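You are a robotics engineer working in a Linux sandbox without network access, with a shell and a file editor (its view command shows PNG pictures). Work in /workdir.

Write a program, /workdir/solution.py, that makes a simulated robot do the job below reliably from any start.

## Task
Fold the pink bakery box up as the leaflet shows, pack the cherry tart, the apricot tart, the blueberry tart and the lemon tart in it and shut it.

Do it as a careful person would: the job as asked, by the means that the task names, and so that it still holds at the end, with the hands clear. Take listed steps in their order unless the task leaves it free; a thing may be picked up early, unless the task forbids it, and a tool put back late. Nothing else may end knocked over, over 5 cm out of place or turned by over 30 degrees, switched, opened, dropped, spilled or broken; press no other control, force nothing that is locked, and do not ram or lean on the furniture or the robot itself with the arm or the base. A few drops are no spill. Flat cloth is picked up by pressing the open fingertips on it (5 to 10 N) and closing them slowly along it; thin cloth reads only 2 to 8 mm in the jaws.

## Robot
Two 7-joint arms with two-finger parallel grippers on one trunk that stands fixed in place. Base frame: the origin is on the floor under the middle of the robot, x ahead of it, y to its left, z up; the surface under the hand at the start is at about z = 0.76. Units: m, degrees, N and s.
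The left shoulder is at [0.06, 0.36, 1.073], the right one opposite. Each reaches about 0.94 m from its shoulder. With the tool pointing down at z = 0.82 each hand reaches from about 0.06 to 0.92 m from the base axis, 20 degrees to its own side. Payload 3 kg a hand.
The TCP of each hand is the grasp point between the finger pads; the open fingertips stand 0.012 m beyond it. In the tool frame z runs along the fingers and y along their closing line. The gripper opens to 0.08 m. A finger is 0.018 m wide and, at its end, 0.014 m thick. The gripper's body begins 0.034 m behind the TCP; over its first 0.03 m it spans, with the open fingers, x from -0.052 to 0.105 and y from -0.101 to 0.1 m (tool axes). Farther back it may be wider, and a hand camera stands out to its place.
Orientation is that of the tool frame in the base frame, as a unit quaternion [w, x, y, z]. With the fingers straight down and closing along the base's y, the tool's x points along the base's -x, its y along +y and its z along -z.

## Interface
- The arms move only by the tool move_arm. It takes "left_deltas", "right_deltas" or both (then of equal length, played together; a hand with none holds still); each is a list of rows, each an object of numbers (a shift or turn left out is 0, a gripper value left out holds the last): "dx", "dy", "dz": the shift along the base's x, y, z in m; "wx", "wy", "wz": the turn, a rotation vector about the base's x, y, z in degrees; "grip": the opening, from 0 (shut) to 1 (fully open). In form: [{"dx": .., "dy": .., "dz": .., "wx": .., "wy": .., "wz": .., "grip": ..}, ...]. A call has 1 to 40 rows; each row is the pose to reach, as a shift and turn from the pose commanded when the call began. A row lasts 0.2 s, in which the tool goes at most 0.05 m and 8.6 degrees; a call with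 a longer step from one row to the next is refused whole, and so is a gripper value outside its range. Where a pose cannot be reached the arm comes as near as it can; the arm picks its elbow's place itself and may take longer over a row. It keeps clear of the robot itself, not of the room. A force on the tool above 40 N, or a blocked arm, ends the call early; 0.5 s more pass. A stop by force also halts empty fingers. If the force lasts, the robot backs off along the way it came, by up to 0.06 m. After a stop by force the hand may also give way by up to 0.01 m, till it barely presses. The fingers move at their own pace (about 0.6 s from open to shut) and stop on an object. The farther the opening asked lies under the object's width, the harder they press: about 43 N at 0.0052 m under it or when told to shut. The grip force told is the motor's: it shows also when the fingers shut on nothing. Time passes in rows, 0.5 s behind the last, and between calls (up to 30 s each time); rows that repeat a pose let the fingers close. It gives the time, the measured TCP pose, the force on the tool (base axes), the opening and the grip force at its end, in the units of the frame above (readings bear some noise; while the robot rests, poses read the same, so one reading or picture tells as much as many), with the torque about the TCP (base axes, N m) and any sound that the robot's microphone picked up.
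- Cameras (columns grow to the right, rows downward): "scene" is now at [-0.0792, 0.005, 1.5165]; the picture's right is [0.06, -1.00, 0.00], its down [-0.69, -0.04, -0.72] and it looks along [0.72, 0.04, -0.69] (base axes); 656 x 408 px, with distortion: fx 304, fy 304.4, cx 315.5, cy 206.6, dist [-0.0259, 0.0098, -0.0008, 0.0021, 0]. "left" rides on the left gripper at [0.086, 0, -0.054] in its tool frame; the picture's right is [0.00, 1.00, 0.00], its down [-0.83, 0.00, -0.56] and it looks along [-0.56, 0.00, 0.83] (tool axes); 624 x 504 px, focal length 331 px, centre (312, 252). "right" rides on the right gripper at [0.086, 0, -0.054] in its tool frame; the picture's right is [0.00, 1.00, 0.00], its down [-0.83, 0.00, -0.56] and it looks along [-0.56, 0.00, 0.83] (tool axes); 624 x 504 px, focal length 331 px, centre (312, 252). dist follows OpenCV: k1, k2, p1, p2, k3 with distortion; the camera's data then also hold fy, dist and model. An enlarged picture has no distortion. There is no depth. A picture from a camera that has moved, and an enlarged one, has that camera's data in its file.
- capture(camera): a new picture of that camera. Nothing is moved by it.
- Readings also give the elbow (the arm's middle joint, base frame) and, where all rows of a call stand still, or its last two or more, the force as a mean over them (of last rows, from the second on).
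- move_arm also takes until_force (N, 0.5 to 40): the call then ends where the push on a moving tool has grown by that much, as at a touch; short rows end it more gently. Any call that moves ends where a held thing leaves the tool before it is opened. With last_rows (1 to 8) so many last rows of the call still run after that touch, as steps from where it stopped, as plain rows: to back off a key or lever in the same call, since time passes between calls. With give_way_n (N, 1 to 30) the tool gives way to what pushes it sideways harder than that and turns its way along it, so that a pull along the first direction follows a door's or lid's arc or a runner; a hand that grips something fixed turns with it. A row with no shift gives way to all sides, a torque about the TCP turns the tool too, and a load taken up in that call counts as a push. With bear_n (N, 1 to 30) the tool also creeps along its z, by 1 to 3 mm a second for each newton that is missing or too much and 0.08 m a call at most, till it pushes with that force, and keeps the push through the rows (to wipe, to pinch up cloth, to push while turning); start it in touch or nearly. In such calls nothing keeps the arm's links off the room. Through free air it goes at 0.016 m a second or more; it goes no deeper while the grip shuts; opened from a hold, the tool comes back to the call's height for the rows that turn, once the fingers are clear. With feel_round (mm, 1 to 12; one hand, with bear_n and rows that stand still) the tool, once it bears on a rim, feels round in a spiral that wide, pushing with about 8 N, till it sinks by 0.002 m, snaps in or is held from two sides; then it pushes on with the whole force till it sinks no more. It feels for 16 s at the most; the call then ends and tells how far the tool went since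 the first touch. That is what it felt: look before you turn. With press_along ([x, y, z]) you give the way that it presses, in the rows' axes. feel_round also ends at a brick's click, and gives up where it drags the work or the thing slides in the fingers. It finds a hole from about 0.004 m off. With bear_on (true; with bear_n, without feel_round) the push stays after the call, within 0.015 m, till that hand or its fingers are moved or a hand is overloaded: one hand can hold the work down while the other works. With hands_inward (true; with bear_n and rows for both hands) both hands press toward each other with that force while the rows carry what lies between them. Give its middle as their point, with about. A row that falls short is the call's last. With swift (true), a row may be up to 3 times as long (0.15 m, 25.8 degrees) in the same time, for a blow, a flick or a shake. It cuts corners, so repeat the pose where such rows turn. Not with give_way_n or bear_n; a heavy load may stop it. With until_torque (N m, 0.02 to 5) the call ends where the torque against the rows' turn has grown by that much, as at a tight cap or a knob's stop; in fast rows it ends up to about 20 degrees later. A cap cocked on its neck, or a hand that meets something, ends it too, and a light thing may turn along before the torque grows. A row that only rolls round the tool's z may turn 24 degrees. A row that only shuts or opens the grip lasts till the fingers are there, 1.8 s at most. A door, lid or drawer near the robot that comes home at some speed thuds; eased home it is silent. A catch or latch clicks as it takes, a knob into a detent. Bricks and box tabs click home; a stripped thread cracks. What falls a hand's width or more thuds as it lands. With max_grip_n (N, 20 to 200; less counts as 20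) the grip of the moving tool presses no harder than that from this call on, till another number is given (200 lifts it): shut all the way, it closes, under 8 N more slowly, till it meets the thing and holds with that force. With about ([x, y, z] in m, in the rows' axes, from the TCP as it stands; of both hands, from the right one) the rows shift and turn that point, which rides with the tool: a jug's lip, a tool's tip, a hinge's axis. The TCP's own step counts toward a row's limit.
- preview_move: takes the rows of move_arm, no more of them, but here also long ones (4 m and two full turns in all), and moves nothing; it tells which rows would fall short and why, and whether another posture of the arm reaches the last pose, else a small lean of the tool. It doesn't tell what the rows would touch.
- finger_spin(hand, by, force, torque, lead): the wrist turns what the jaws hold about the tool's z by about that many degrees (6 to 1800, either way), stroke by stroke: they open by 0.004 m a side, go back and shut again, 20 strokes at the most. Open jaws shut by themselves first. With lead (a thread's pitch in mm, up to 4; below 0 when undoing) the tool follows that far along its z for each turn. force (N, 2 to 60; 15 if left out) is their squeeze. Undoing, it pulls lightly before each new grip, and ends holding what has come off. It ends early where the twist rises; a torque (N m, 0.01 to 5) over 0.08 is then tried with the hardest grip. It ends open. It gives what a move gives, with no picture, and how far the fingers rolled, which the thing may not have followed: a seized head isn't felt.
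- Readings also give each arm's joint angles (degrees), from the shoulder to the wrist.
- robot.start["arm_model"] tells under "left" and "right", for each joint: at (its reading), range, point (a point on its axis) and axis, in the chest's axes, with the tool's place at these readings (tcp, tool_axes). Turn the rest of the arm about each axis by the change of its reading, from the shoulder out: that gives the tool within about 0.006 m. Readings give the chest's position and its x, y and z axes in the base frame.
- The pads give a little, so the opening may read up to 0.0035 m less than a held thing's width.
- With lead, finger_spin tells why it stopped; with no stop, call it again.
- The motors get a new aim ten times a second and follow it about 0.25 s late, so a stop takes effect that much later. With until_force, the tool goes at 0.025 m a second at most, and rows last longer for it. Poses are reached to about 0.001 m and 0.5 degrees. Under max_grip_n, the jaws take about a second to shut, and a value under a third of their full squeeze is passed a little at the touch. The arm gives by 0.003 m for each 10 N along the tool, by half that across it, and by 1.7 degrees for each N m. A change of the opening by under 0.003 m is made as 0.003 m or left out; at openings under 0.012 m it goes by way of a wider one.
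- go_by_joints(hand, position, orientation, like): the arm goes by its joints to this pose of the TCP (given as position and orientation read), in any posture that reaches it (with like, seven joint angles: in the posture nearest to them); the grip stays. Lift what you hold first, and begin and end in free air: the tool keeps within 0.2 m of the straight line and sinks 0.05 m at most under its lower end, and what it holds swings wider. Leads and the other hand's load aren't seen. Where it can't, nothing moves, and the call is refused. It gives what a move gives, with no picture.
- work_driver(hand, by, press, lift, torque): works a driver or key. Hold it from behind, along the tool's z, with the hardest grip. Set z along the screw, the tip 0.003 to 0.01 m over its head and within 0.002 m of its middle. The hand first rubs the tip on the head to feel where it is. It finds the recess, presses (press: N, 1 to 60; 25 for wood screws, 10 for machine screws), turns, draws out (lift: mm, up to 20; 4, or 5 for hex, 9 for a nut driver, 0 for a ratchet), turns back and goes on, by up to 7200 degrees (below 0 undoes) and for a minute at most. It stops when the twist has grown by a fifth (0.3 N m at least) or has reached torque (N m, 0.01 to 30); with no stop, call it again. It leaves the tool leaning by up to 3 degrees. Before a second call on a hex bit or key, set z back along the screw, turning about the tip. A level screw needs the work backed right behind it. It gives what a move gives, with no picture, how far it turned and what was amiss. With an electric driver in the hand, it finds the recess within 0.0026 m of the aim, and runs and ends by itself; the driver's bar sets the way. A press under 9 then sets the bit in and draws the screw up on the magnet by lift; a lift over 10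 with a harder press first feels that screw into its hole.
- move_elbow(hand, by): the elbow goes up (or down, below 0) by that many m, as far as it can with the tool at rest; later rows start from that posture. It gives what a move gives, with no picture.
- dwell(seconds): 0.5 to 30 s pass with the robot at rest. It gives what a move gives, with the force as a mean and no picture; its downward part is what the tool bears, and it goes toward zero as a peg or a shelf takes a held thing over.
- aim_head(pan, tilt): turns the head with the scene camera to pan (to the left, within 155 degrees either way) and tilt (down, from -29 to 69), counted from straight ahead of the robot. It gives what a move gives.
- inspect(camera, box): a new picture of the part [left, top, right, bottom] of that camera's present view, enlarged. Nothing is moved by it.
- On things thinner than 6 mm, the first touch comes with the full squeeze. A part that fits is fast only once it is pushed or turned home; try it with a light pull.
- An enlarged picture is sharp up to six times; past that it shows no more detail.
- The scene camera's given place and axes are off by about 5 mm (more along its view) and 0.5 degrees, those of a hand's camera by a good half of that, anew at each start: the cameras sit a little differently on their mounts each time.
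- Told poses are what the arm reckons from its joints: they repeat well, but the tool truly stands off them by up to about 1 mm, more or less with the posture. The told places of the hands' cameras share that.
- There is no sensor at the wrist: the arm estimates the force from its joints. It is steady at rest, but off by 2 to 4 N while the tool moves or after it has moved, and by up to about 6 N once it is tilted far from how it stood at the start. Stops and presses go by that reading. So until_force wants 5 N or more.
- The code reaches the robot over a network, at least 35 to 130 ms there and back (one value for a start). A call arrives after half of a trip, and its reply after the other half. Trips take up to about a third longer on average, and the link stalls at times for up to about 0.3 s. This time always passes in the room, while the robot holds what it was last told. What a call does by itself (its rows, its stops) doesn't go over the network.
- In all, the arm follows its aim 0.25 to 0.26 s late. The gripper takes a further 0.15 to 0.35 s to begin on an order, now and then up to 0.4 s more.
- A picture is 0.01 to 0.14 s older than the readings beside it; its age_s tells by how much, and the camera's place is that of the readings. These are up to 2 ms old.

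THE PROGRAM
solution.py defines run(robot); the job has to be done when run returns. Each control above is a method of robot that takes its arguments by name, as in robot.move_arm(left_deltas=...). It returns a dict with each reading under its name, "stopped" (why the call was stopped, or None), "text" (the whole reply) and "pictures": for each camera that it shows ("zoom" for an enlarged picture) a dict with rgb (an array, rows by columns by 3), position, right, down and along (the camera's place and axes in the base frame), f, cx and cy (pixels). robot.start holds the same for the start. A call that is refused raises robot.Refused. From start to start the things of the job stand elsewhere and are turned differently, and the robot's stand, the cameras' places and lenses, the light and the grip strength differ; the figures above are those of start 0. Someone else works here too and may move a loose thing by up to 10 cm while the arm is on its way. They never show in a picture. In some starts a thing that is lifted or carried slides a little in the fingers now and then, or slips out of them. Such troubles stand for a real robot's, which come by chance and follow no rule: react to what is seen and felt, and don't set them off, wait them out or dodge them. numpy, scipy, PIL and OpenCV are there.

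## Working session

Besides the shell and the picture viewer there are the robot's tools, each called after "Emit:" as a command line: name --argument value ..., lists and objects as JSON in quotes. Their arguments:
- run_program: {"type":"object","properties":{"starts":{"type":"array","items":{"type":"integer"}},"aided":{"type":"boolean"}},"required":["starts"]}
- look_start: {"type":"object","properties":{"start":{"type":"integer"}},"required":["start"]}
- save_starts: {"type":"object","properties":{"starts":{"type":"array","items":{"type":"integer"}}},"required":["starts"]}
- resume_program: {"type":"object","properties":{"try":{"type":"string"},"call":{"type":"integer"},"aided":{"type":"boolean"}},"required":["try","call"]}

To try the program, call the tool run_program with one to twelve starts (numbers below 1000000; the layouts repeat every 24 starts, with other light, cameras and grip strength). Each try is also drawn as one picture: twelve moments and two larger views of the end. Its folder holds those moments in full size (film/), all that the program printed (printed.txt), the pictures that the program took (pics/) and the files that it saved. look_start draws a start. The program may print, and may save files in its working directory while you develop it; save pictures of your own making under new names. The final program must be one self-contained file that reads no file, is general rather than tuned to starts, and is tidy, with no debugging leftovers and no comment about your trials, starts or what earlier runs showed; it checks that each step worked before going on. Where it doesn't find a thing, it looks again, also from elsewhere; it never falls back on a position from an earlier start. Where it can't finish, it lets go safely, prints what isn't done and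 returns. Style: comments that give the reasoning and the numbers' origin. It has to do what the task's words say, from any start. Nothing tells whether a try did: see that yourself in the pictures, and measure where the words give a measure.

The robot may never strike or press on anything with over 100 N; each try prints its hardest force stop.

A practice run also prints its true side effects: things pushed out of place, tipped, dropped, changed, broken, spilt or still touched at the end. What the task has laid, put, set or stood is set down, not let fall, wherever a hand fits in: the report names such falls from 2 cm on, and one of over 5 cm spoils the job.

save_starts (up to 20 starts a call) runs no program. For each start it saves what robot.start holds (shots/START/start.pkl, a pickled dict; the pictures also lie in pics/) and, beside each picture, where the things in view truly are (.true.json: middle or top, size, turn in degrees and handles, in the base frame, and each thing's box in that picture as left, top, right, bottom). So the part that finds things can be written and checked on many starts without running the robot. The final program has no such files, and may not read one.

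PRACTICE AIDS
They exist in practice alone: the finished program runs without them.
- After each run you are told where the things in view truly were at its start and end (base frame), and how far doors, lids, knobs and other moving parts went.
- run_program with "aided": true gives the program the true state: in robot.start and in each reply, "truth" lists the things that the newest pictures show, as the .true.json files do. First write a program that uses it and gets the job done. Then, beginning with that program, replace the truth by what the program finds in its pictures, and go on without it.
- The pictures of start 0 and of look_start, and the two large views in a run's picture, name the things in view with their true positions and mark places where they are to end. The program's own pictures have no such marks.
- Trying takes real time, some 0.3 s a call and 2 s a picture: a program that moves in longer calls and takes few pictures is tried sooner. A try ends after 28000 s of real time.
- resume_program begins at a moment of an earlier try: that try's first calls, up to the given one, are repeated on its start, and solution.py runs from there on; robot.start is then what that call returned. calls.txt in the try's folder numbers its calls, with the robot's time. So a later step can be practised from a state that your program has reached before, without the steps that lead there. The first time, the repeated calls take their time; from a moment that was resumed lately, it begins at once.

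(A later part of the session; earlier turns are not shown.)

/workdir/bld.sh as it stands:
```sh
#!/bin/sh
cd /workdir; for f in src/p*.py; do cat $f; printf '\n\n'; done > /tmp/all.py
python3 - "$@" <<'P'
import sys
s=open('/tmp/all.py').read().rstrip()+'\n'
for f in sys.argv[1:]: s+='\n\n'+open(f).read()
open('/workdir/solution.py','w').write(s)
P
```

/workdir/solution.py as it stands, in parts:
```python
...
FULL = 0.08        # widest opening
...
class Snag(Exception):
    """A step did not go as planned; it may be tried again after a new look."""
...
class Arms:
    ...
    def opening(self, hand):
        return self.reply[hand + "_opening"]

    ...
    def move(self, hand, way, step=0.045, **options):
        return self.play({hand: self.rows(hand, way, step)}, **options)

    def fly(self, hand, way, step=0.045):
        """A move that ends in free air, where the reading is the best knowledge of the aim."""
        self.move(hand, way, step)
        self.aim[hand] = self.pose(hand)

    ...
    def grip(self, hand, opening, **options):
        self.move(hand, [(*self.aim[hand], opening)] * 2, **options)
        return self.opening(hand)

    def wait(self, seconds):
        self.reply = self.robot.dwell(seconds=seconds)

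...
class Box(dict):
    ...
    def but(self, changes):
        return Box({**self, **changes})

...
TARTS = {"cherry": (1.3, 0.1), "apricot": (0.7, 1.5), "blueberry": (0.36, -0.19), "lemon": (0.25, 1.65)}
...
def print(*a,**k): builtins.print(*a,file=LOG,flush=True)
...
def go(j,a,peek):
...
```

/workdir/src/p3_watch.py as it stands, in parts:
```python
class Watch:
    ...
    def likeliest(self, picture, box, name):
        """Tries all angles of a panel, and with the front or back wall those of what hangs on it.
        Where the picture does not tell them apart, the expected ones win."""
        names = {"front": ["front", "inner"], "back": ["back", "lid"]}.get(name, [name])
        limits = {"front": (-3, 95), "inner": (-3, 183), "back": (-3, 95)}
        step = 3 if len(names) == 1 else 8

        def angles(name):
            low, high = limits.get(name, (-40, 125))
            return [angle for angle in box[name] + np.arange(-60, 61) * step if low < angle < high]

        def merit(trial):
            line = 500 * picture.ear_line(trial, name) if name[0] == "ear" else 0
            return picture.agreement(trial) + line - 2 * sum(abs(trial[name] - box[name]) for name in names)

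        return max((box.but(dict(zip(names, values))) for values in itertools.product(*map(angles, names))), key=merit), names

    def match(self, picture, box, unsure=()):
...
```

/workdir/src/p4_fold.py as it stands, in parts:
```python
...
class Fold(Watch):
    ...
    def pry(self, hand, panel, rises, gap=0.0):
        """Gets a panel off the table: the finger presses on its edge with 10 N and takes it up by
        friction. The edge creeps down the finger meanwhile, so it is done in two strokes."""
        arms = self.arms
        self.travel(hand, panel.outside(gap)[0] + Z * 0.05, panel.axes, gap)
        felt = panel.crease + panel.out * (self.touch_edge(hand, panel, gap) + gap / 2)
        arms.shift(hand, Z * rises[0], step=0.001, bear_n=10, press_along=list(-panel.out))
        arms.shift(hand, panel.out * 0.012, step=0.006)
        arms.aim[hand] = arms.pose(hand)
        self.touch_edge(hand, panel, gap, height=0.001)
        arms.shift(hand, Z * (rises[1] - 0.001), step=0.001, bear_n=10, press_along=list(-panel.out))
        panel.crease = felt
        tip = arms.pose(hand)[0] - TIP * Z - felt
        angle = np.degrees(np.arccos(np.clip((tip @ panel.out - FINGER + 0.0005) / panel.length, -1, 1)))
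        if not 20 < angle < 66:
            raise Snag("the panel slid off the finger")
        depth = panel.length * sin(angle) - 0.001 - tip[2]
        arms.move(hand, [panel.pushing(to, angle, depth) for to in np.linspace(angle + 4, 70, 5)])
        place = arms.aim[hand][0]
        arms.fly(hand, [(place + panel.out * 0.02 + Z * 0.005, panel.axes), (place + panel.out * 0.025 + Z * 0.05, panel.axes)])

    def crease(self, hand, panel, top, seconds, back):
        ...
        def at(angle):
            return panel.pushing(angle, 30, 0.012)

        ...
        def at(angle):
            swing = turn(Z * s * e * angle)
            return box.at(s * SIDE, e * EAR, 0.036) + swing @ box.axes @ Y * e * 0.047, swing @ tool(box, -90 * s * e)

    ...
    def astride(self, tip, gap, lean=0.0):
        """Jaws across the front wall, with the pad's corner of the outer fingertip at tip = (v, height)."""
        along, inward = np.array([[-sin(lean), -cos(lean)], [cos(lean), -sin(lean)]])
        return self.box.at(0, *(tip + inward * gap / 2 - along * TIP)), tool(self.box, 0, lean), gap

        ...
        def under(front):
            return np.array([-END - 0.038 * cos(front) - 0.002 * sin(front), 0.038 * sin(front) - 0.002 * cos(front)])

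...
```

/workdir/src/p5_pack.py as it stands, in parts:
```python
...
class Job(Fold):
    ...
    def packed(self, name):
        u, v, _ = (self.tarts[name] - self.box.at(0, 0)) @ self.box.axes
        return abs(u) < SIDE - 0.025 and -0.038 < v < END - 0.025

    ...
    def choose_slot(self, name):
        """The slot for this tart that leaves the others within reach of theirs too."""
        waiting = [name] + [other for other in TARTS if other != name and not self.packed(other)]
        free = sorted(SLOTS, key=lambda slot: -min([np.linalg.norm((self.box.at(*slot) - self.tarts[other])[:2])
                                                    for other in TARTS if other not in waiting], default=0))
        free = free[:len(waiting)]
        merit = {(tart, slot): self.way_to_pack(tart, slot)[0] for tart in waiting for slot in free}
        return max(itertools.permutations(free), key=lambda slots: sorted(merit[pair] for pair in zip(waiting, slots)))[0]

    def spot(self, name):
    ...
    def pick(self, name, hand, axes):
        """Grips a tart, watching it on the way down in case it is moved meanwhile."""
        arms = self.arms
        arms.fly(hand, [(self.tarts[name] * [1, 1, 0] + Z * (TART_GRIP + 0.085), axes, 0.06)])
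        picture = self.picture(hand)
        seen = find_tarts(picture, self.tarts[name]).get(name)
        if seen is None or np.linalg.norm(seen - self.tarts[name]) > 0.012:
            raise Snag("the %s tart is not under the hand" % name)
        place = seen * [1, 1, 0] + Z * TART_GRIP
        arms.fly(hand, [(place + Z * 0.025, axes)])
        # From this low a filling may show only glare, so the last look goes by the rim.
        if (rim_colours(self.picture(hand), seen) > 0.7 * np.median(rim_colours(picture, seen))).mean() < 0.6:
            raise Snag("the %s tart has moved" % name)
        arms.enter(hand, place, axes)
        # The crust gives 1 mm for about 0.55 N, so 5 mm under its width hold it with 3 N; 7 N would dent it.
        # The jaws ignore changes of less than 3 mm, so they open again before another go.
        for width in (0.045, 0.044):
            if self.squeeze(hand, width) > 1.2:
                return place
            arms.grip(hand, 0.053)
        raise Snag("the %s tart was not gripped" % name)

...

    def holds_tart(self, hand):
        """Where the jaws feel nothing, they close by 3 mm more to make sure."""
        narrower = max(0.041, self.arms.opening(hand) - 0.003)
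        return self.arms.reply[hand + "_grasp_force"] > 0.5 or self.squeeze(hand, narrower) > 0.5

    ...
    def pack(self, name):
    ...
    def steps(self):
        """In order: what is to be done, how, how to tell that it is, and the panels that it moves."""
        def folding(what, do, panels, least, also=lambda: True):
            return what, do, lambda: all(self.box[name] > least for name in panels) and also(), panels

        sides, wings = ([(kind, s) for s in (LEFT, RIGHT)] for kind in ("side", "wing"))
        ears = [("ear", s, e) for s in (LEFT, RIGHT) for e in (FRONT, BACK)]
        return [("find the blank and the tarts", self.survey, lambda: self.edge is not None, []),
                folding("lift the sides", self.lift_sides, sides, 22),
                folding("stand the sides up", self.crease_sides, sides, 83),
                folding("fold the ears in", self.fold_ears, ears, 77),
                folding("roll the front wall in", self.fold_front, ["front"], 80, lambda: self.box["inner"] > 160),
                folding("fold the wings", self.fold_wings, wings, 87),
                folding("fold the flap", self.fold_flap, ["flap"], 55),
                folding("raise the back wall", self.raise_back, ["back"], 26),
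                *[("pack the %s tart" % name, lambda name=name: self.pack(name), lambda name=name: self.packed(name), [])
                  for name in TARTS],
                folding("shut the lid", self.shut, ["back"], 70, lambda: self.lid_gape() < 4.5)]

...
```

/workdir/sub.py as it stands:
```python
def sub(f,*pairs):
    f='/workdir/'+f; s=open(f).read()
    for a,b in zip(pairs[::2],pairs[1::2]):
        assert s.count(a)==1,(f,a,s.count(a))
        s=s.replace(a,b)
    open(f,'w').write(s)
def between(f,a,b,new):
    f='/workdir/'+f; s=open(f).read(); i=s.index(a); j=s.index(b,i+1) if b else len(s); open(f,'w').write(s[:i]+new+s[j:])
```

```bash
cd /workdir && sed -n 271,520p src/p4_fold.py
```

```text
    def crease_sides(self):
        if self.sides(22):
            self.lift_sides()
        self.pin("left", *self.end_pin(self.box.facing()))
        self.confirm()
        for name, s in self.sides(83)[::-1]:
            self.crease("right", self.side_panel(self.box.facing(), s, 0.03), 162, 10, 88)
            # The ears are bent back a little where they meet the table.
            self.box.update({("ear", name[1], e): -18.0 for e in (FRONT, BACK)})
            if not self.came_up(name, 88.0):
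                break
        self.let_go("left")

    # The ears

    def wall_pose(self, box):
        return box.at(-SIDE, 0.044, 0.036), tool(box, -90, 30)

    def tray_needs(self, box):
        """For the ears and the front. The near wall will be pressed down, so it has to be over the table."""
        return dict(left=[self.wall_pose(box)], supported=[box.at(-SIDE, 0.044), box.at(-0.04, 0.285)],
                    right=[(box.at(SIDE + 0.012, 0.12, 0.036), tool(box, -90))])

    def fold_ears(self):
        self.station(0, self.tray_needs)
        self.look()
        self.pin("left", self.box.at(0.01, 0.285), tool(self.box, -90, 16))
        self.confirm()
        # An ear that is short of square reaches over the end wall's panel and keeps it from rising.
        for ear in (("ear", RIGHT, FRONT), ("ear", LEFT, FRONT), ("ear", LEFT, BACK), ("ear", RIGHT, BACK)):
            if self.box[ear] < 77:
                self.fold_ear(ear, 155 if ear[2] == FRONT else 160)
                self.box[ear] = 86.0
                self.look(ear)
        self.let_go("left")

    def fold_ear(self, ear, top):
        """Pinches an ear from above, swings it round its upright crease to top and waits there."""
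        box, (_, s, e) = self.box, ear

        def at(angle):
            swing = turn(Z * s * e * angle)
            return box.at(s * SIDE, e * EAR, 0.036) + swing @ box.axes @ Y * e * 0.047, swing @ tool(box, -90 * s * e)

        first = box[ear] if box[ear] > 20 else 0
        if first:
            self.pinch("right", *at(first), 0.04)
        else:
            self.pinch("right", *at(0), 0.064, aside=box.axes @ X * s * 0.012)
        self.arms.move("right", [*map(at, np.linspace(first, top, 21)), *[at(top)] * 30, *map(at, np.linspace(top, 89, 10))])
        self.let_go("right")

    # The front wall

    def fold_front(self):
        self.station(0, self.tray_needs)
        self.look()
        self.pinch("left", *self.wall_pose(self.box), 0.064, aside=self.box.axes @ X * -0.012)
        self.arms.bear("left", 15)
        self.confirm()
        if self.box["front"] + self.box["inner"] < 12:
            self.pry_front()
            self.box["inner"] = 20.0
            self.look("front")
        try:
            if self.box["front"] > 22 and self.box["inner"] > 55:
                self.regain_front()
            else:
                self.stand_front()
            self.tuck_front()
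            self.latch_front()
        finally:
            # Should the wall spring out again, it needs room and will come to rest about like this.
            self.box.update(front=50.0, inner=100.0)
            self.arms.release("right", FULL)
        self.box.update(front=89.0, inner=180.0)
        self.let_go("right")
        self.look("front")
        self.let_go("left")

    def pry_front(self):
        """Lifts the inner wall's edge by 51 mm in one go. The finger leans over with the card, which
        keeps the push from buckling the chain of panels."""
        arms, box = self.arms, self.box
        panel = Flat(box, 0, -END - WALL, -Y, 0.056, tool(box, 0))
        self.travel("right", panel.outside()[0] + Z * 0.05, panel.axes, 0.0)
        self.touch_edge("right", panel)

        def at(height):
            lean = turn(np.cross(panel.out, Z) * 25 * height / 0.051)
            inward = 0.075 - np.sqrt(0.075 ** 2 - height ** 2)
            return Z * height - panel.out * inward + lean @ (panel.out * FINGER + Z * TIP), lean @ panel.axes

        for low in (0.0, 0.017, 0.034):
            origin = arms.aim["right"][0] - at(low)[0]
            arms.move("right", [(origin + place, axes) for place, axes in map(at, low + np.linspace(0, 0.017, 13)[1:])],
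                      bear_n=11, press_along=list(-panel.out))
        arms.shift("right", panel.out * 0.03, step=0.008)
        arms.fly("right", [(arms.pose("right")[0] + Z * 0.01, panel.axes)])

    def astride(self, tip, gap, lean=0.0):
        """Jaws across the front wall, with the pad's corner of the outer fingertip at tip = (v, height)."""
        along, inward = np.array([[-sin(lean), -cos(lean)], [cos(lean), -sin(lean)]])
        return self.box.at(0, *(tip + inward * gap / 2 - along * TIP)), tool(self.box, 0, lean), gap

    def stand_front(self):
        """The inner finger stands the front wall up by the inner wall's edge, then tips that over. The edge
        is taken up by friction until the inner wall is 42 degrees steep; from there it can be pushed."""
        def at(front, inner):
            slope = front + inner
            along = np.array([-cos(slope), sin(slope)])
            tip = WALL * np.array([-cos(front), sin(front)]) + CARD / 2 * np.array([-sin(slope), -cos(slope)])
            tip += 0.056 * along - [0, 0.014] if slope < 90 else 0.042 * along
            gap = np.interp(slope, [150, 180], [0.036, 0.05])
            return self.astride((tip[0] - END - FINGER - gap, max(tip[1], 0)), gap)

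        front, inner = max(0.0, self.box["front"] - 2), self.box["inner"]
        place, axes, gap = at(front, inner)
        panel = Flat(self.box, 0, 0, -Y, (self.box.at(0, 0) - place) @ self.box.axes @ Y - gap / 2 - FINGER, axes)
        self.travel("right", place + panel.out * 0.008 + Z * 0.06, axes, gap)
        off = np.zeros(3)
        if front + inner < 35:
            self.touch_edge("right", panel, gap)
            off = self.arms.pose("right")[0] - place
        else:
            self.arms.enter("right", place + panel.out * 0.012, axes)
        steep = max(inner, 42)
        way = [*(at(front, angle) for angle in np.arange(inner + 2, steep, 2)),
               *(at(angle, steep) for angle in np.arange(front, 90, 3)),
               *(at(90, angle) for angle in np.linspace(steep, 90, 11))]
        self.arms.move("right", [(place + off * max(0, 1 - k / 25), *rest) for k, (place, *rest) in enumerate(way)])
        # The outer finger comes down wide of the wall's top.
        self.arms.move("right", [self.tucking(angle) for angle in range(0, 21, 4)])

    def regain_front(self):
        """For a wall that has been rolled and has sprung out again. The outer finger of a leaning hand stands
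        it up; then the hand rights itself, which brings the inner finger down on the inner wall."""
        def under(front):
            return np.array([-END - 0.038 * cos(front) - 0.002 * sin(front), 0.038 * sin(front) - 0.002 * cos(front)])

        along, up = tip_ways(-40)
        tip = under(self.box["front"]) - up * 0.012
        self.travel("right", *self.astride(tip - along * 0.07, FULL, -40))
        self.arms.enter("right", *self.astride(tip, FULL, -40)[:2])
        self.arms.move("right", [self.astride(under(front), FULL, -40) for front in np.linspace(self.box["front"], 90, 12)])
        self.arms.move("right", [self.astride(under(90), gap, -40) for gap in np.linspace(FULL, 0.052, 8)])
        self.arms.move("right", [self.astride(under(90), 0.044 - 0.0002 * lean, lean) for lean in range(-36, 1, 4)])

    def tucking(self, angle):
        """The inner fingertip on the inner wall, that far below level, and the outer one beside the front wall."""
        arm = np.interp(angle, [0, 60], [0.030, 0.038])
        inner = -0.0697 + arm * cos(angle) + CARD / 2 * sin(angle)
        outer = np.interp(angle, [20, 40], [-0.092, -0.0785])
        return self.astride((outer, WALL - arm * sin(angle) + CARD / 2 * cos(angle)), inner - outer)

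    def tuck_front(self):
        """Pushes the inner wall down inside. The jaws lag behind the arm, so they get time to catch up."""
        for angles in (range(24, 41, 4), range(44, 61, 4)):
            self.arms.move("right", [*map(self.tucking, angles)])

    def latch_front(self):
        """Squeezes the double wall shut and presses its tabs into their slots."""
        arms = self.arms

        def clamping(lean, gap, depth=0.037):
            """The outer finger lies on the wall's upper edge and reaches depth below it."""
            return self.astride([-0.0785, 0.052] + depth * np.array([-sin(lean), -cos(lean)]), gap, lean)

        # The tabs are 2 mm too long to pass over the base. A leaning hand pushes them low down, where the
        # leverage is best, and as it rights itself its inner pad drags them up.
        arms.move("right", [clamping(4, 0.03, 0.032), clamping(8, 0.031, 0.033), clamping(12, 0.031, 0.034),
                            clamping(12, 0.028)])
        for lean in (12, 12, 8, 4, 0):
            gap = min(0.018, arms.opening("right") - 0.001)
            arms.move("right", [(*clamping(lean, gap)[:2], 0.0)] * 2, max_grip_n=35)
        # Closed up, the two walls and the ears between them measure 10 mm.
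        if not 0.007 < arms.opening("right") < 0.0115:
            raise Snag("the inner wall did not close up")
        # Under a light grip the outer pad slips while the inner one takes its wall down into the slots.
        # Then the jaws ease, under less force so that the hand does not drop, and the palm presses the tabs home.
        clicks = arms.clicks
        for _ in range(2):
            for force, opening, rows in ((25, 0.0, 8), (10, 0.0, 3), (10, 0.013, 8), (25, 0.013, 6)):
                arms.pressing["right"] = force
                arms.move("right", [(*arms.aim["right"], opening)] * rows,
                          bear_n=force, press_along=[0, 0, -1], max_grip_n=20)
            if arms.clicks >= clicks + 2:
                break

    # The lid's wings and flap

    def flap_panel(self, box, u=0.0):
        return Flat(box, u, END + WALL + LID, Y, 0.042, tool(box, 0))

    def wing_panel(self, box, s):
        return Flat(box, s * WING, 0.192, s * X, 0.043, tool(box, 90))

    def lid_needs(self, box):
        """For the wings and the flap. The left hand's camera and outer finger come down near the tray."""
        return dict(left=[self.flap_panel(box, -0.02).pushing(125, 30, 0.012)],
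                    right=[self.wing_panel(box, RIGHT).outside()], supported=[box.at(-0.04, 0.258)],
                    clear=[box.at(0.02, 0.38), box.at(-0.02, 0.38)])

    def fold_wings(self):
        self.station(0, self.lid_needs)
        self.look(v=0.05)
        self.pin("left", self.box.at(0, 0.258), tool(self.box, -90, 30), 0.048)
        self.confirm(v=0.05)
        for s in (RIGHT, LEFT):
            if self.box["wing", s] < 87:
                panel = self.wing_panel(self.box, s)
                if self.box["wing", s] < 25:
                    self.pry("right", panel, (0.019, 0.026))
                self.crease("right", panel, 165, 5, 75)
                self.came_up(("wing", s), 93.0, v=0.05)
        self.let_go("left")

    def side_grip(self, hand, s):
        """Holds the box down by a side wall, leaning away from the lid."""
        self.pinch(hand, self.box.at(s * SIDE, -0.038, 0.042), tool(self.box, 90, -30), 0.032)
        self.arms.bear(hand, 24)

    def fold_flap(self):
        """The flap is left at 70 degrees, so that it will press on the front wall and keep the lid shut."""
        if self.box["flap"] < 25:
            self.look(hand="left", v=0.36)
            # Any wider, the fingers would bend the near wing back.
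            self.pin("right", self.box.at(0.02, 0.16), tool(self.box, 90, -6), 0.032)
            self.confirm(hand="left", v=0.36)
            self.pry("left", self.flap_panel(self.box, -0.04), (0.019, 0.026), gap=0.04)
            self.box["flap"] = 33.0
            self.let_go("right")
        self.side_grip("right", RIGHT)
        self.confirm("flap", hand="left", v=0.25)
        self.crease("left", self.flap_panel(self.box, -0.02), 125, 5, 60)
        self.let_go("right")
        self.came_up("flap", 70.0, hand="left", v=0.25)
```

```bash
cd /workdir && cat > /tmp/e1.py <<'E'
from sub import *
between('src/p5_pack.py',"        # The crust gives 1 mm for about","    def holds_tart",'''        # The crust gives 1 mm for about 0.6 N, so 3.5 mm under its width hold it with 2 N; 7 N would dent it.
        # The jaws ignore changes of less than 3 mm, so they open again before another go.
        for width, enough in ((0.0465, 1.3), (0.045, 1.1), (0.0435, 0.7)):
            if self.squeeze(hand, width) > enough:
                return place
            arms.grip(hand, 0.053)
        raise Snag("the %s tart was not gripped" % name)

    def squeeze(self, hand, width):
        """The grip force at this width, from three readings in a row once the jaws have stopped hunting."""
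        self.arms.grip(hand, width)
        openings, forces = [], []
        while len(openings) < 12 and (len(openings) < 3 or np.ptp(openings[-3:]) > 0.0002):
            self.arms.wait(0.5)
            openings.append(self.arms.opening(hand))
            forces.append(self.arms.reply[hand + "_grasp_force"])
        return np.median(forces[-3:])

''')
sub('src/p5_pack.py',
'''        return max(itertools.permutations(free), key=lambda slots: sorted(merit[pair] for pair in zip(waiting, slots)))[0]
''','''        plans = itertools.permutations(free)
        return max(plans, key=lambda slots: sorted(merit[pair] for pair in zip(waiting, slots)))[0]
''',
'''                *[("pack the %s tart" % name, lambda name=name: self.pack(name), lambda name=name: self.packed(name), [])
                  for name in TARTS],
''','''                *map(packing, TARTS),
''',
'''        sides, wings = (''','''        def packing(name):
            return "pack the %s tart" % name, lambda: self.pack(name), lambda: self.packed(name), []

        sides, wings = (''')
sub('src/p3_watch.py',
'''        return max((box.but(dict(zip(names, values))) for values in itertools.product(*map(angles, names))), key=merit), names
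''','''        trials = (box.but(dict(zip(names, values))) for values in itertools.product(*map(angles, names)))
        return max(trials, key=merit), names
''')
sub('src/p4_fold.py',
'''        arms.fly(hand, [(place + panel.out * 0.02 + Z * 0.005, panel.axes), (place + panel.out * 0.025 + Z * 0.05, panel.axes)])
''','''        arms.fly(hand, [(place + panel.out * out + Z * up, panel.axes) for out, up in ((0.02, 0.005), (0.025, 0.05))])
''',
'''        self.arms.move("right", [*map(at, np.linspace(first, top, 21)), *[at(top)] * 30, *map(at, np.linspace(top, 89, 10))])
''','''        self.arms.move("right", [*map(at, [*np.linspace(first, top, 21), *[top] * 30, *np.linspace(top, 89, 10)])])
''',
'''        self.arms.move("right", [self.astride(under(front), FULL, -40) for front in np.linspace(self.box["front"], 90, 12)])
''','''        self.arms.move("right", [self.astride(under(front), FULL, -40)
                                 for front in np.linspace(self.box["front"], 90, 12)])
''')
E
PYTHONPATH=. python3 /tmp/e1.py && ./bld.sh && awk 'length>120{print FILENAME": "FNR": "length}' solution.py; python3 - <<'E'
import ast,re,collections
s=open('/workdir/solution.py').read(); t=ast.parse(s)
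names=[n.name for n in ast.walk(t) if isinstance(n,(ast.FunctionDef,ast.ClassDef))]+[x.id for n in t.body if isinstance(n,ast.Assign) for tg in n.targets for x in ast.walk(tg) if isinstance(x,ast.Name)]
print([n for n in set(names) if len(re.findall(r'\b%s\b'%n,s))<2])
for f in ast.walk(t):
    if isinstance(f,ast.FunctionDef):
        st={x.id for x in ast.walk(f) if isinstance(x,ast.Name) and isinstance(x.ctx,ast.Store)}|{a.arg for a in f.args.args}
        ld={x.id for x in ast.walk(f) if isinstance(x,ast.Name) and isinstance(x.ctx,ast.Load)}
        u=st-ld-{'_','self'}
        if u: print(f.name,u)
print(len(s.splitlines()))
E
python3 mock.py 0 3 2>&1 | tail -8; grep -n -i "trial\|start \|run \|tried\|earlier" solution.py
```

```text
['run']
1539
   drag [ 0.104 -0.237  2.   ]   carry [ 0.074 -0.257  0.   ]   carry [   0.114   -0.062 -180.   ]
      ch (-0.035, 0.034) 0.014 left 5 -50 ap (0.035, -0.028) 0.015 left 0 -50 bl (-0.035, -0.028) 0.015 left 0 -90 le (0.035, 0.034) 0.015 left 0 -90
  t 822 cpu 4

## 3 [0.725, -0.224, 0.761] 4.0 edge 0.6 tray [0.773 0.351]
   drag [ 0.07  -0.284  4.   ]   carry [ 0.115 -0.304  0.   ]   carry [ 0.065 -0.359  0.   ]   carry [   0.11     0.001 -180.   ]
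      ch (-0.035, 0.034) 0.014 left 5 -90 ap (0.035, -0.028) 0.015 left 0 -90 bl (0.035, 0.034) 0.015 left 0 -90 le (-0.035, -0.028) 0.015 left 0 -90
  t 843 cpu 4
27:    """A step did not go as planned; it may be tried again after a new look."""
169:        """Creeps until a touch. Stops act 0.25 s late, so 1.5 mm rows overrun by only 2 mm."""
442:    start = np.concatenate([[box[name] for name in leeway], *mounts])
445:        values = start + change * scale
637:        def merit(trial):
638:            line = 500 * picture.ear_line(trial, name) if name[0] == "ear" else 0
639:            return picture.agreement(trial) + line - 2 * sum(abs(trial[name] - box[name]) for name in names)
641:        trials = (box.but(dict(zip(names, values))) for values in itertools.product(*map(angles, names)))
642:        return max(trials, key=merit), names
756:        arms.fly(hand, [(start + Z * (max(0, height) + above), panel.axes, gap) for above in (0.03, 0.016, 0.007)])
757:        arms.move(hand, [(start + Z * height, panel.axes)], step=0.0015, until_force=6)
761:            arms.fly(hand, [(start + Z * 0.0008, panel.axes)])
800:        start = at(30)[0] + panel.out * 0.012
801:        self.travel(hand, start + Z * 0.06, panel.axes, 0.0)
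```

```bash
cd /workdir && sed -i 's/\btrials\b/guesses/g; s/\btrial\b/guess/g' src/p3_watch.py && ./bld.sh && python3 -c "import ast;ast.parse(open('solution.py').read())" && sed -n 635,643p solution.py && rm -rf keep/src_072 && cp -r src keep/src_072 && cp solution.py keep/solution_072.py
```

```text
            return [angle for angle in box[name] + np.arange(-60, 61) * step if low < angle < high]

        def merit(guess):
            line = 500 * picture.ear_line(guess, name) if name[0] == "ear" else 0
            return picture.agreement(guess) + line - 2 * sum(abs(guess[name] - box[name]) for name in names)

        guesses = (box.but(dict(zip(names, values))) for values in itertools.product(*map(angles, names)))
        return max(guesses, key=merit), names
```

Emit:
run_program --starts '[101,226,351,476,601,726,851,976,1101,1226,1351,1476]'

```text
start 101: the program ran to its end; ended at 912 s after 452 calls; force stops 0; side effects: none; picture: runs/072_start101/film.png
truly, at the start (base frame, m): pink bakery box middle [0.709, -0.225, 0.761], turned 16.0 degrees; cherry tart middle [0.661, 0.34, 0.774], turned -16.0 degrees; pink bakery box inside top [0.709, -0.223, 0.763], turned 16.0 degrees; apricot tart middle [0.746, 0.316, 0.774], turned 7.0 degrees; blueberry tart middle [0.641, 0.271, 0.774], turned 30.0 degrees; lemon tart middle [0.726, 0.247, 0.774], turned 53.0 degrees; pink bakery box left back ear middle [0.569, -0.159, 0.761], turned to 0.0 degrees (shut 90.0, open 0.0); measure button middle [0.657, 0.447, 0.789], slid to -0.0 (shut 0.0, open 0.003); pink bakery box back wall middle [0.681, -0.126, 0.761], turned to -0.0 degrees (shut 90.0, open 0.0); pink bakery box left side middle [0.597, -0.257, 0.761], turned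 to 0.0 degrees (shut 90.0, open 0.0); tin tart tray middle [0.694, 0.294, 0.766], turned -16.0 degrees; pink bakery box left lid wing middle [0.552, -0.059, 0.761], turned to 0.0 degrees (shut 90.0, open 0.0); laser measure middle [0.675, 0.45, 0.773], turned 8.0 degrees; pink bakery box lid middle [0.655, -0.033, 0.761], turned to 0.0 degrees (shut 90.0, open 0.0); pink bakery box left front ear middle [0.625, -0.355, 0.761], turned to -0.0 degrees (shut 90.0, open 0.0); pink bakery box right back ear middle [0.794, -0.095, 0.761], turned to 0.0 degrees (shut 90.0, open 0.0)
truly, at the end (base frame, m): pink bakery box middle [0.664, -0.061, 0.761], turned 180.0 degrees; cherry tart middle [0.698, -0.094, 0.773], turned -16.0 degrees; pink bakery box inside top [0.664, -0.063, 0.763], turned 180.0 degrees; apricot tart middle [0.63, -0.034, 0.773], turned 7.0 degrees; blueberry tart middle [0.632, -0.097, 0.773], turned 30.0 degrees; lemon tart middle [0.702, -0.033, 0.773], turned 53.0 degrees; pink bakery box right back ear middle [0.601, -0.134, 0.787], turned to 89.5 degrees (shut 90.0, open 0.0); laser measure middle [0.675, 0.45, 0.773], turned 8.0 degrees; pink bakery box back wall middle [0.664, -0.139, 0.787], turned to 87.5 degrees (shut 90.0, open 0.0); tin tart tray middle [0.694, 0.294, 0.766], turned -16.0 degrees; pink bakery box right lid wing middle [0.578, -0.065, 0.794], turned to 93.9 degrees (shut 90.0, open 0.0); pink bakery box right side middle [0.573, -0.061, 0.787], turned to 90.5 degrees (shut 90.0, open 0.0); pink bakery box lid middle [0.664, -0.068, 0.813], turned to 91.9 degrees (shut 90.0, open 0.0); pink bakery box left back ear middle [0.727, -0.134, 0.787], turned to 89.4 degrees (shut 90.0, open 0.0); pink bakery box left lid wing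 middle [0.749, -0.065, 0.794], turned to 95.7 degrees (shut 90.0, open 0.0); pink bakery box wall top middle [0.664, 0.013, 0.813], turned to 87.9 degrees (shut 90.0, open 0.0)
truly, parts that move: pink bakery box left back ear turns from 90 (shut) to 0 (open) degrees: 0 at the start, -48.2 to 148.6 on the way, 89.4 at the end; measure button slides from 0 (shut) to 3 (open) mm: -0 at the start, -0 to -0 on the way, -0 at the end; pink bakery box back wall turns from 90 (shut) to 0 (open) degrees: -0 at the start, -0.4 to 90.5 on the way, 87.5 at the end; pink bakery box left side turns from 90 (shut) to 0 (open) degrees: 0 at the start, 0 to 153.3 on the way, 89.8 at the end; pink bakery box left lid wing turns from 90 (shut) to 0 (open) degrees: 0 at the start, -2.5 to 163.5 on the way, 95.7 at the end; pink bakery box lid turns from 90 (shut) to 0 (open) degrees: 0 at the start, -1 to 91.9 on the way, 91.9 at the end; pink bakery box left front ear turns from 90 (shut) to 0 (open) degrees: -0 at the start, -47.8 to 148.6 on the way, 89.6 at the end; pink bakery box right back ear turns from 90 (shut) to 0 (open) degrees: 0 at the start, -30.2 to 147 on the way, 89.5 at the end

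start 226: the program ran to its end; ended at 980 s after 470 calls; force stops 0; side effects: none; picture: runs/072_start226/film.png
truly, at the start (base frame, m): pink bakery box middle [0.747, -0.36, 0.761], turned -3.0 degrees; cherry tart middle [0.774, 0.096, 0.774], turned 164.0 degrees; pink bakery box inside top [0.747, -0.358, 0.763], turned -3.0 degrees; apricot tart middle [0.69, 0.119, 0.774], turned -173.0 degrees; blueberry tart middle [0.794, 0.165, 0.774], turned -150.0 degrees; lemon tart middle [0.709, 0.189, 0.774], turned -127.0 degrees; pink bakery box left back ear middle [0.635, -0.253, 0.761], turned to 0.0 degrees (shut 90.0, open 0.0); pink bakery box left side middle [0.63, -0.355, 0.761], turned to 0.0 degrees (shut 90.0, open 0.0); pink bakery box left lid wing middle [0.65, -0.153, 0.761], turned to 0.0 degrees (shut 90.0, open 0.0); pink bakery box back wall middle [0.751, -0.258, 0.761], turned to -0.0 degrees (shut 90.0, open 0.0); pink bakery box left front ear middle [0.626, -0.457, 0.761], turned to -0.0 degrees (shut 90.0, open 0.0); pink bakery box lid middle [0.756, -0.161, 0.761], turned to 0.0 degrees (shut 90.0, open 0.0); tin tart tray middle [0.742, 0.142, 0.766], turned 164.0 degrees; pink bakery box lid flap middle [0.76, -0.069, 0.761], turned to 0.0 degrees (shut 90.0, open 0.0); measure button middle [0.707, 0.347, 0.789], slid to -0.0 (shut 0.0, open 0.003); pink bakery box front wall middle [0.742, -0.462, 0.761], turned to -0.0 degrees (shut 90.0, open 0.0)
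truly, at the end (base frame, m): pink bakery box middle [0.7, -0.049, 0.761], turned 180.0 degrees; cherry tart middle [0.665, -0.082, 0.773], turned 166.0 degrees; pink bakery box inside top [0.7, -0.051, 0.763], turned 180.0 degrees; apricot tart middle [0.736, -0.079, 0.773], turned -173.0 degrees; blueberry tart middle [0.669, -0.021, 0.773], turned -150.0 degrees; lemon tart middle [0.737, -0.022, 0.773], turned -127.0 degrees; pink bakery box right back ear middle [0.637, -0.123, 0.787], turned to 89.5 degrees (shut 90.0, open 0.0); laser measure middle [0.725, 0.35, 0.773], turned 8.0 degrees; pink bakery box back wall middle [0.7, -0.127, 0.787], turned to 87.6 degrees (shut 90.0, open 0.0); pink bakery box right lid wing middle [0.615, -0.053, 0.792], turned to 94.7 degrees (shut 90.0, open 0.0); pink bakery box right side middle [0.609, -0.049, 0.787], turned to 90.0 degrees (shut 90.0, open 0.0); pink bakery box lid middle [0.7, -0.057, 0.811], turned to 93.3 degrees (shut 90.0, open 0.0); pink bakery box left back ear middle [0.763, -0.123, 0.787], turned to 89.5 degrees (shut 90.0, open 0.0); yellow legal pad middle [0.782, 0.595, 0.763], turned 8.0 degrees; pink bakery box wall top middle [0.7, 0.024, 0.813], turned to 87.4 degrees (shut 90.0, open 0.0); tin tart tray middle [0.742, 0.142, 0.766], turned 164.0 degrees
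truly, parts that move: pink bakery box left back ear turns from 90 (shut) to 0 (open) degrees: 0 at the start, -50.8 to 148.1 on the way, 89.5 at the end; pink bakery box left side turns from 90 (shut) to 0 (open) degrees: 0 at the start, -1.1 to 154.1 on the way, 89.7 at the end; pink bakery box left lid wing turns from 90 (shut) to 0 (open) degrees: 0 at the start, -1.2 to 160.9 on the way, 94.1 at the end; pink bakery box back wall turns from 90 (shut) to 0 (open) degrees: -0 at the start, -0 to 90.5 on the way, 87.6 at the end; pink bakery box left front ear turns from 90 (shut) to 0 (open) degrees: -0 at the start, -50.4 to 148.1 on the way, 89.6 at the end; pink bakery box lid turns from 90 (shut) to 0 (open) degrees: 0 at the start, -1.2 to 93.3 on the way, 93.3 at the end; pink bakery box lid flap turns from 90 (shut) to 0 (open) degrees: 0 at the start, 0 to 121.9 on the way, 86.5 at the end; measure button slides from 0 (shut) to 3 (open) mm: -0 at the start, -0 to -0 on the way, -0 at the end

start 351: the program ran to its end; ended at 905 s after 457 calls; force stops 0; side effects: none; picture: runs/072_start351/film.png
truly, at the start (base frame, m): pink bakery box middle [0.713, -0.301, 0.761], turned -3.0 degrees; cherry tart middle [0.76, 0.222, 0.774], turned -158.0 degrees; pink bakery box inside top [0.713, -0.299, 0.763], turned -3.0 degrees; apricot tart middle [0.678, 0.189, 0.774], turned -135.0 degrees; blueberry tart middle [0.733, 0.289, 0.774], turned -112.0 degrees; lemon tart middle [0.652, 0.256, 0.774], turned -89.0 degrees; measure button middle [0.657, 0.397, 0.789], slid to -0.0 (shut 0.0, open 0.003); pink bakery box left back ear middle [0.601, -0.194, 0.761], turned to 0.0 degrees (shut 90.0, open 0.0); laser measure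 middle [0.675, 0.4, 0.773], turned 8.0 degrees; pink bakery box left side middle [0.596, -0.295, 0.761], turned to 0.0 degrees (shut 90.0, open 0.0); tin tart tray middle [0.706, 0.239, 0.766], turned -158.0 degrees; pink bakery box left lid wing middle [0.616, -0.093, 0.761], turned to 0.0 degrees (shut 90.0, open 0.0); pink bakery box left front ear middle [0.592, -0.398, 0.761], turned to -0.0 degrees (shut 90.0, open 0.0); pink bakery box back wall middle [0.718, -0.198, 0.761], turned to -0.0 degrees (shut 90.0, open 0.0); bottle stopper middle [0.985, 0.315, 1.065], turned 20.0 degrees; pink bakery box lid middle [0.722, -0.102, 0.761], turned to 0.0 degrees (shut 90.0, open 0.0)
truly, at the end (base frame, m): pink bakery box middle [0.663, -0.066, 0.761], turned -180.0 degrees; cherry tart middle [0.698, -0.101, 0.773], turned -158.0 degrees; pink bakery box inside top [0.663, -0.068, 0.763], turned -180.0 degrees; apricot tart middle [0.629, -0.04, 0.773], turned -135.0 degrees; blueberry tart middle [0.7, -0.037, 0.773], turned -112.0 degrees; lemon tart middle [0.629, -0.101, 0.773], turned -90.0 degrees; laser measure middle [0.675, 0.4, 0.773], turned 8.0 degrees; pink bakery box right back ear middle [0.601, -0.139, 0.787], turned to 89.5 degrees (shut 90.0, open 0.0); pink bakery box back wall middle [0.663, -0.144, 0.787], turned to 87.6 degrees (shut 90.0, open 0.0); pink bakery box right lid wing middle [0.578, -0.07, 0.792], turned to 94.0 degrees (shut 90.0, open 0.0); pink bakery box right side middle [0.572, -0.066, 0.787], turned to 90.2 degrees (shut 90.0, open 0.0); pink bakery box lid middle [0.663, -0.073, 0.812], turned to 92.8 degrees (shut 90.0, open 0.0); tin tart tray middle [0.706, 0.239, 0.766], turned -158.0 degrees; pink bakery box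 left back ear middle [0.726, -0.139, 0.787], turned to 89.4 degrees (shut 90.0, open 0.0); pink bakery box right front ear middle [0.601, 0.007, 0.787], turned to 89.6 degrees (shut 90.0, open 0.0); pink bakery box wall top middle [0.663, 0.008, 0.813], turned to 88.7 degrees (shut 90.0, open 0.0)
truly, parts that move: measure button slides from 0 (shut) to 3 (open) mm: -0 at the start, -0 to -0 on the way, -0 at the end; pink bakery box left back ear turns from 90 (shut) to 0 (open) degrees: 0 at the start, -47 to 148.2 on the way, 89.4 at the end; pink bakery box left side turns from 90 (shut) to 0 (open) degrees: 0 at the start, 0 to 153 on the way, 89.6 at the end; pink bakery box left lid wing turns from 90 (shut) to 0 (open) degrees: 0 at the start, -0.7 to 162.1 on the way, 94.4 at the end; pink bakery box left front ear turns from 90 (shut) to 0 (open) degrees: -0 at the start, -46.6 to 149 on the way, 89.6 at the end; pink bakery box back wall turns from 90 (shut) to 0 (open) degrees: -0 at the start, -0.1 to 90.5 on the way, 87.6 at the end; pink bakery box lid turns from 90 (shut) to 0 (open) degrees: 0 at the start, -0.9 to 92.8 on the way, 92.8 at the end; pink bakery box front wall turns from 90 (shut) to 0 (open) degrees: -0 at the start, -0 to 90.5 on the way, 89.4 at the end

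start 476: the program ran to its end; ended at 921 s after 471 calls; force stops 0; side effects: none; picture: runs/072_start476/film.png
truly, at the start (base frame, m): pink bakery box middle [0.748, -0.23, 0.761], turned 16.0 degrees; cherry tart middle [0.734, 0.272, 0.774], turned -21.0 degrees; pink bakery box inside top [0.748, -0.229, 0.763], turned 16.0 degrees; apricot tart middle [0.816, 0.24, 0.774], turned 2.0 degrees; blueberry tart middle [0.707, 0.205, 0.774], turned 25.0 degrees; lemon tart middle [0.789, 0.173, 0.774], turned 48.0 degrees; pink bakery box left back ear middle [0.608, -0.164, 0.761], turned to 0.0 degrees (shut 90.0, open 0.0); pink bakery box left lid wing middle [0.591, -0.064, 0.761], turned to 0.0 degrees (shut 90.0, open 0.0); pink bakery box left side middle [0.636, -0.262, 0.761], turned to -0.0 degrees (shut 90.0, open 0.0); pink bakery box back wall middle [0.721, -0.132, 0.761], turned to -0.0 degrees (shut 90.0, open 0.0); pink bakery box lid middle [0.695, -0.039, 0.761], turned to -0.0 degrees (shut 90.0, open 0.0); pink bakery box lid flap middle [0.67, 0.05, 0.761], turned to 0.0 degrees (shut 90.0, open 0.0); pink bakery box left front ear middle [0.663, -0.361, 0.761], turned to -0.0 degrees (shut 90.0, open 0.0); tin tart tray middle [0.761, 0.222, 0.766], turned -21.0 degrees; measure button middle [0.707, 0.447, 0.789], slid to -0.0 (shut 0.0, open 0.003); laser measure middle [0.725, 0.45, 0.773], turned 8.0 degrees
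truly, at the end (base frame, m): pink bakery box middle [0.711, 0.001, 0.761], turned 179.0 degrees; cherry tart middle [0.745, -0.036, 0.773], turned -22.0 degrees; pink bakery box inside top [0.711, -0.001, 0.763], turned 179.0 degrees; apricot tart middle [0.677, 0.028, 0.773], turned 0.0 degrees; blueberry tart middle [0.678, -0.035, 0.773], turned 24.0 degrees; lemon tart middle [0.751, 0.027, 0.773], turned 46.0 degrees; pink bakery box right back ear middle [0.647, -0.071, 0.787], turned to 89.5 degrees (shut 90.0, open 0.0); laser measure middle [0.725, 0.45, 0.773], turned 8.0 degrees; pink bakery box back wall middle [0.709, -0.077, 0.787], turned to 87.6 degrees (shut 90.0, open 0.0); pink bakery box right lid wing middle [0.626, -0.001, 0.793], turned to 94.2 degrees (shut 90.0, open 0.0); pink bakery box right side middle [0.62, 0.003, 0.787], turned to 90.5 degrees (shut 90.0, open 0.0); pink bakery box lid middle [0.711, -0.006, 0.812], turned to 92.8 degrees (shut 90.0, open 0.0); pink bakery box left back ear middle [0.773, -0.074, 0.787], turned to 89.5 degrees (shut 90.0, open 0.0); tin tart tray middle [0.761, 0.222, 0.766], turned -21.0 degrees; pink bakery box wall top middle [0.713, 0.074, 0.813], turned to 88.2 degrees (shut 90.0, open 0.0); pink bakery box left lid wing middle [0.797, -0.005, 0.793], turned to 93.3 degrees (shut 90.0, open 0.0)
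truly, parts that move: pink bakery box left back ear turns from 90 (shut) to 0 (open) degrees: 0 at the start, -46.7 to 148.3 on the way, 89.5 at the end; pink bakery box left lid wing turns from 90 (shut) to 0 (open) degrees: 0 at the start, -2 to 160.1 on the way, 93.3 at the end; pink bakery box left side turns from 90 (shut) to 0 (open) degrees: -0 at the start, -1.6 to 153 on the way, 90 at the end; pink bakery box back wall turns from 90 (shut) to 0 (open) degrees: -0 at the start, -0.1 to 90.5 on the way, 87.6 at the end; pink bakery box lid turns from 90 (shut) to 0 (open) degrees: -0 at the start, -1 to 92.8 on the way, 92.8 at the end; pink bakery box lid flap turns from 90 (shut) to 0 (open) degrees: 0 at the start, 0 to 119 on the way, 86.9 at the end; pink bakery box left front ear turns from 90 (shut) to 0 (open) degrees: -0 at the start, -46.3 to 148.4 on the way, 89.6 at the end; measure button slides from 0 (shut) to 3 (open) mm: -0 at the start, -0 to -0 on the way, -0 at the end

start 601: the program ran to its end; ended at 932 s after 486 calls; force stops 0; side effects: lemon tart broken; picture: runs/072_start601/film.png
truly, at the start (base frame, m): pink bakery box middle [0.744, -0.37, 0.761], turned 25.0 degrees; cherry tart middle [0.618, 0.205, 0.774], turned 23.0 degrees; pink bakery box inside top [0.743, -0.368, 0.763], turned 25.0 degrees; apricot tart middle [0.699, 0.239, 0.774], turned 46.0 degrees; blueberry tart middle [0.647, 0.139, 0.774], turned 69.0 degrees; lemon tart middle [0.728, 0.173, 0.774], turned 92.0 degrees; pink bakery box left back ear middle [0.595, -0.327, 0.761], turned to 0.0 degrees (shut 90.0, open 0.0); pink bakery box left lid wing middle [0.561, -0.231, 0.761], turned to 0.0 degrees (shut 90.0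, open 0.0); tin tart tray middle [0.673, 0.189, 0.766], turned 23.0 degrees; measure button middle [0.657, 0.347, 0.789], slid to -0.0 (shut 0.0, open 0.003); pink bakery box left side middle [0.638, -0.419, 0.761], turned to 0.0 degrees (shut 90.0, open 0.0); laser measure middle [0.675, 0.35, 0.773], turned 8.0 degrees; pink bakery box lid middle [0.659, -0.189, 0.761], turned to 0.0 degrees (shut 90.0, open 0.0); pink bakery box back wall middle [0.7, -0.277, 0.761], turned to -0.0 degrees (shut 90.0, open 0.0); pink bakery box lid flap middle [0.62, -0.105, 0.761], turned to 0.0 degrees (shut 90.0, open 0.0); pink bakery box left front ear middle [0.681, -0.512, 0.761], turned to -0.0 degrees (shut 90.0, open 0.0)
truly, at the end (base frame, m): pink bakery box middle [0.665, -0.06, 0.761], turned -180.0 degrees; cherry tart middle [0.7, -0.094, 0.773], turned 23.0 degrees; pink bakery box inside top [0.665, -0.061, 0.763], turned -180.0 degrees; apricot tart middle [0.632, -0.031, 0.773], turned 46.0 degrees; blueberry tart middle [0.632, -0.093, 0.773], turned 69.0 degrees; lemon tart middle [0.703, -0.032, 0.773], turned 95.0 degrees; laser measure middle [0.675, 0.35, 0.773], turned 8.0 degrees; pink bakery box right back ear middle [0.602, -0.133, 0.787], turned to 89.5 degrees (shut 90.0, open 0.0); pink bakery box back wall middle [0.665, -0.137, 0.787], turned to 87.5 degrees (shut 90.0, open 0.0); pink bakery box right lid wing middle [0.58, -0.064, 0.793], turned to 94.5 degrees (shut 90.0, open 0.0); pink bakery box right side middle [0.574, -0.06, 0.787], turned to 90.0 degrees (shut 90.0, open 0.0); pink bakery box lid middle [0.665, -0.067, 0.813], turned to 92.2 degrees (shut 90.0, open 0.0); tin tart tray middle [0.673, 0.189, 0.766], turned 23.0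 degrees; pink bakery box left back ear middle [0.728, -0.133, 0.787], turned to 89.4 degrees (shut 90.0, open 0.0); yellow legal pad middle [0.732, 0.595, 0.763], turned 8.0 degrees; pink bakery box wall top middle [0.665, 0.014, 0.813], turned to 88.3 degrees (shut 90.0, open 0.0)
truly, parts that move: pink bakery box left back ear turns from 90 (shut) to 0 (open) degrees: 0 at the start, -47.8 to 148.9 on the way, 89.4 at the end; pink bakery box left lid wing turns from 90 (shut) to 0 (open) degrees: 0 at the start, 0 to 161.7 on the way, 94.5 at the end; measure button slides from 0 (shut) to 3 (open) mm: -0 at the start, -0 to -0 on the way, -0 at the end; pink bakery box left side turns from 90 (shut) to 0 (open) degrees: 0 at the start, 0 to 153.3 on the way, 89.5 at the end; pink bakery box lid turns from 90 (shut) to 0 (open) degrees: 0 at the start, -1.1 to 92.2 on the way, 92.2 at the end; pink bakery box back wall turns from 90 (shut) to 0 (open) degrees: -0 at the start, -0.2 to 90.5 on the way, 87.5 at the end; pink bakery box lid flap turns from 90 (shut) to 0 (open) degrees: 0 at the start, 0 to 118.1 on the way, 87.4 at the end; pink bakery box left front ear turns from 90 (shut) to 0 (open) degrees: -0 at the start, -47.4 to 148.4 on the way, 89.6 at the end

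start 726: the program ran to its end; ended at 931 s after 459 calls; force stops 0; side effects: none; picture: runs/072_start726/film.png
truly, at the start (base frame, m): pink bakery box middle [0.716, -0.209, 0.761], turned -4.0 degrees; cherry tart middle [0.707, 0.218, 0.774], turned 107.0 degrees; pink bakery box inside top [0.716, -0.208, 0.763], turned -4.0 degrees; apricot tart middle [0.681, 0.302, 0.774], turned 130.0 degrees; blueberry tart middle [0.776, 0.24, 0.774], turned 153.0 degrees; lemon tart middle [0.749, 0.324, 0.774], turned 176.0 degrees; pink bakery box left back ear middle [0.606, -0.1, 0.761], turned to 0.0 degrees (shut 90.0, open 0.0); pink bakery box left side middle [0.599, -0.202, 0.761], turned to -0.0 degrees (shut 90.0, open 0.0); pink bakery box left lid wing middle [0.623, 0.0, 0.761], turned to 0.0 degrees (shut 90.0, open 0.0); pink bakery box back wall middle [0.722, -0.107, 0.761], turned to -0.0 degrees (shut 90.0, open 0.0); tin tart tray middle [0.728, 0.271, 0.766], turned 107.0 degrees; pink bakery box lid middle [0.729, -0.01, 0.761], turned to -0.0 degrees (shut 90.0, open 0.0); pink bakery box left front ear middle [0.593, -0.304, 0.761], turned to -0.0 degrees (shut 90.0, open 0.0); pink bakery box lid flap middle [0.735, 0.082, 0.761], turned to 0.0 degrees (shut 90.0, open 0.0); pink bakery box front wall middle [0.709, -0.311, 0.761], turned to -0.0 degrees (shut 90.0, open 0.0); measure button middle [0.707, 0.497, 0.789], slid to -0.0 (shut 0.0, open 0.003)
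truly, at the end (base frame, m): pink bakery box middle [0.718, -0.002, 0.761], turned 178.0 degrees; cherry tart middle [0.752, -0.036, 0.773], turned 57.0 degrees; pink bakery box inside top [0.717, -0.003, 0.763], turned 178.0 degrees; apricot tart middle [0.686, 0.029, 0.773], turned 79.0 degrees; blueberry tart middle [0.683, -0.035, 0.773], turned 153.0 degrees; lemon tart middle [0.758, 0.025, 0.773], turned 174.0 degrees; pink bakery box right back ear middle [0.652, -0.073, 0.787], turned to 89.5 degrees (shut 90.0, open 0.0); laser measure middle [0.725, 0.5, 0.773], turned 8.0 degrees; pink bakery box back wall middle [0.715, -0.079, 0.787], turned to 87.5 degrees (shut 90.0, open 0.0); pink bakery box right lid wing middle [0.632, -0.003, 0.793], turned to 94.7 degrees (shut 90.0, open 0.0); pink bakery box right side middle [0.626, 0.001, 0.787], turned to 89.9 degrees (shut 90.0, open 0.0); tin tart tray middle [0.732, 0.275, 0.766], turned 107.0 degrees; pink bakery box lid middle [0.717, -0.009, 0.813], turned to 92.4 degrees (shut 90.0, open 0.0); pink bakery box left back ear middle [0.779, -0.077, 0.787], turned to 89.4 degrees (shut 90.0, open 0.0); pink bakery box wall top middle [0.72, 0.072, 0.813], turned to 88.7 degrees (shut 90.0, open 0.0)
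truly, parts that move: pink bakery box left back ear turns from 90 (shut) to 0 (open) degrees: 0 at the start, -46 to 147.7 on the way, 89.4 at the end; pink bakery box left side turns from 90 (shut) to 0 (open) degrees: -0 at the start, -1.6 to 152.8 on the way, 89.3 at the end; pink bakery box left lid wing turns from 90 (shut) to 0 (open) degrees: 0 at the start, -2.6 to 161.2 on the way, 94.2 at the end; pink bakery box back wall turns from 90 (shut) to 0 (open) degrees: -0 at the start, -0.4 to 90.5 on the way, 87.5 at the end; pink bakery box lid turns from 90 (shut) to 0 (open) degrees: -0 at the start, -0.7 to 92.4 on the way, 92.4 at the end; pink bakery box left front ear turns from 90 (shut) to 0 (open) degrees: -0 at the start, -45.6 to 148.7 on the way, 89.6 at the end; pink bakery box lid flap turns from 90 (shut) to 0 (open) degrees: 0 at the start, 0 to 120.6 on the way, 87.3 at the end; pink bakery box front wall turns from 90 (shut) to 0 (open) degrees: -0 at the start, -0 to 90.5 on the way, 89.4 at the end

start 851: the program ran to its end; ended at 913 s after 462 calls; force stops 0; side effects: none; picture: runs/072_start851/film.png
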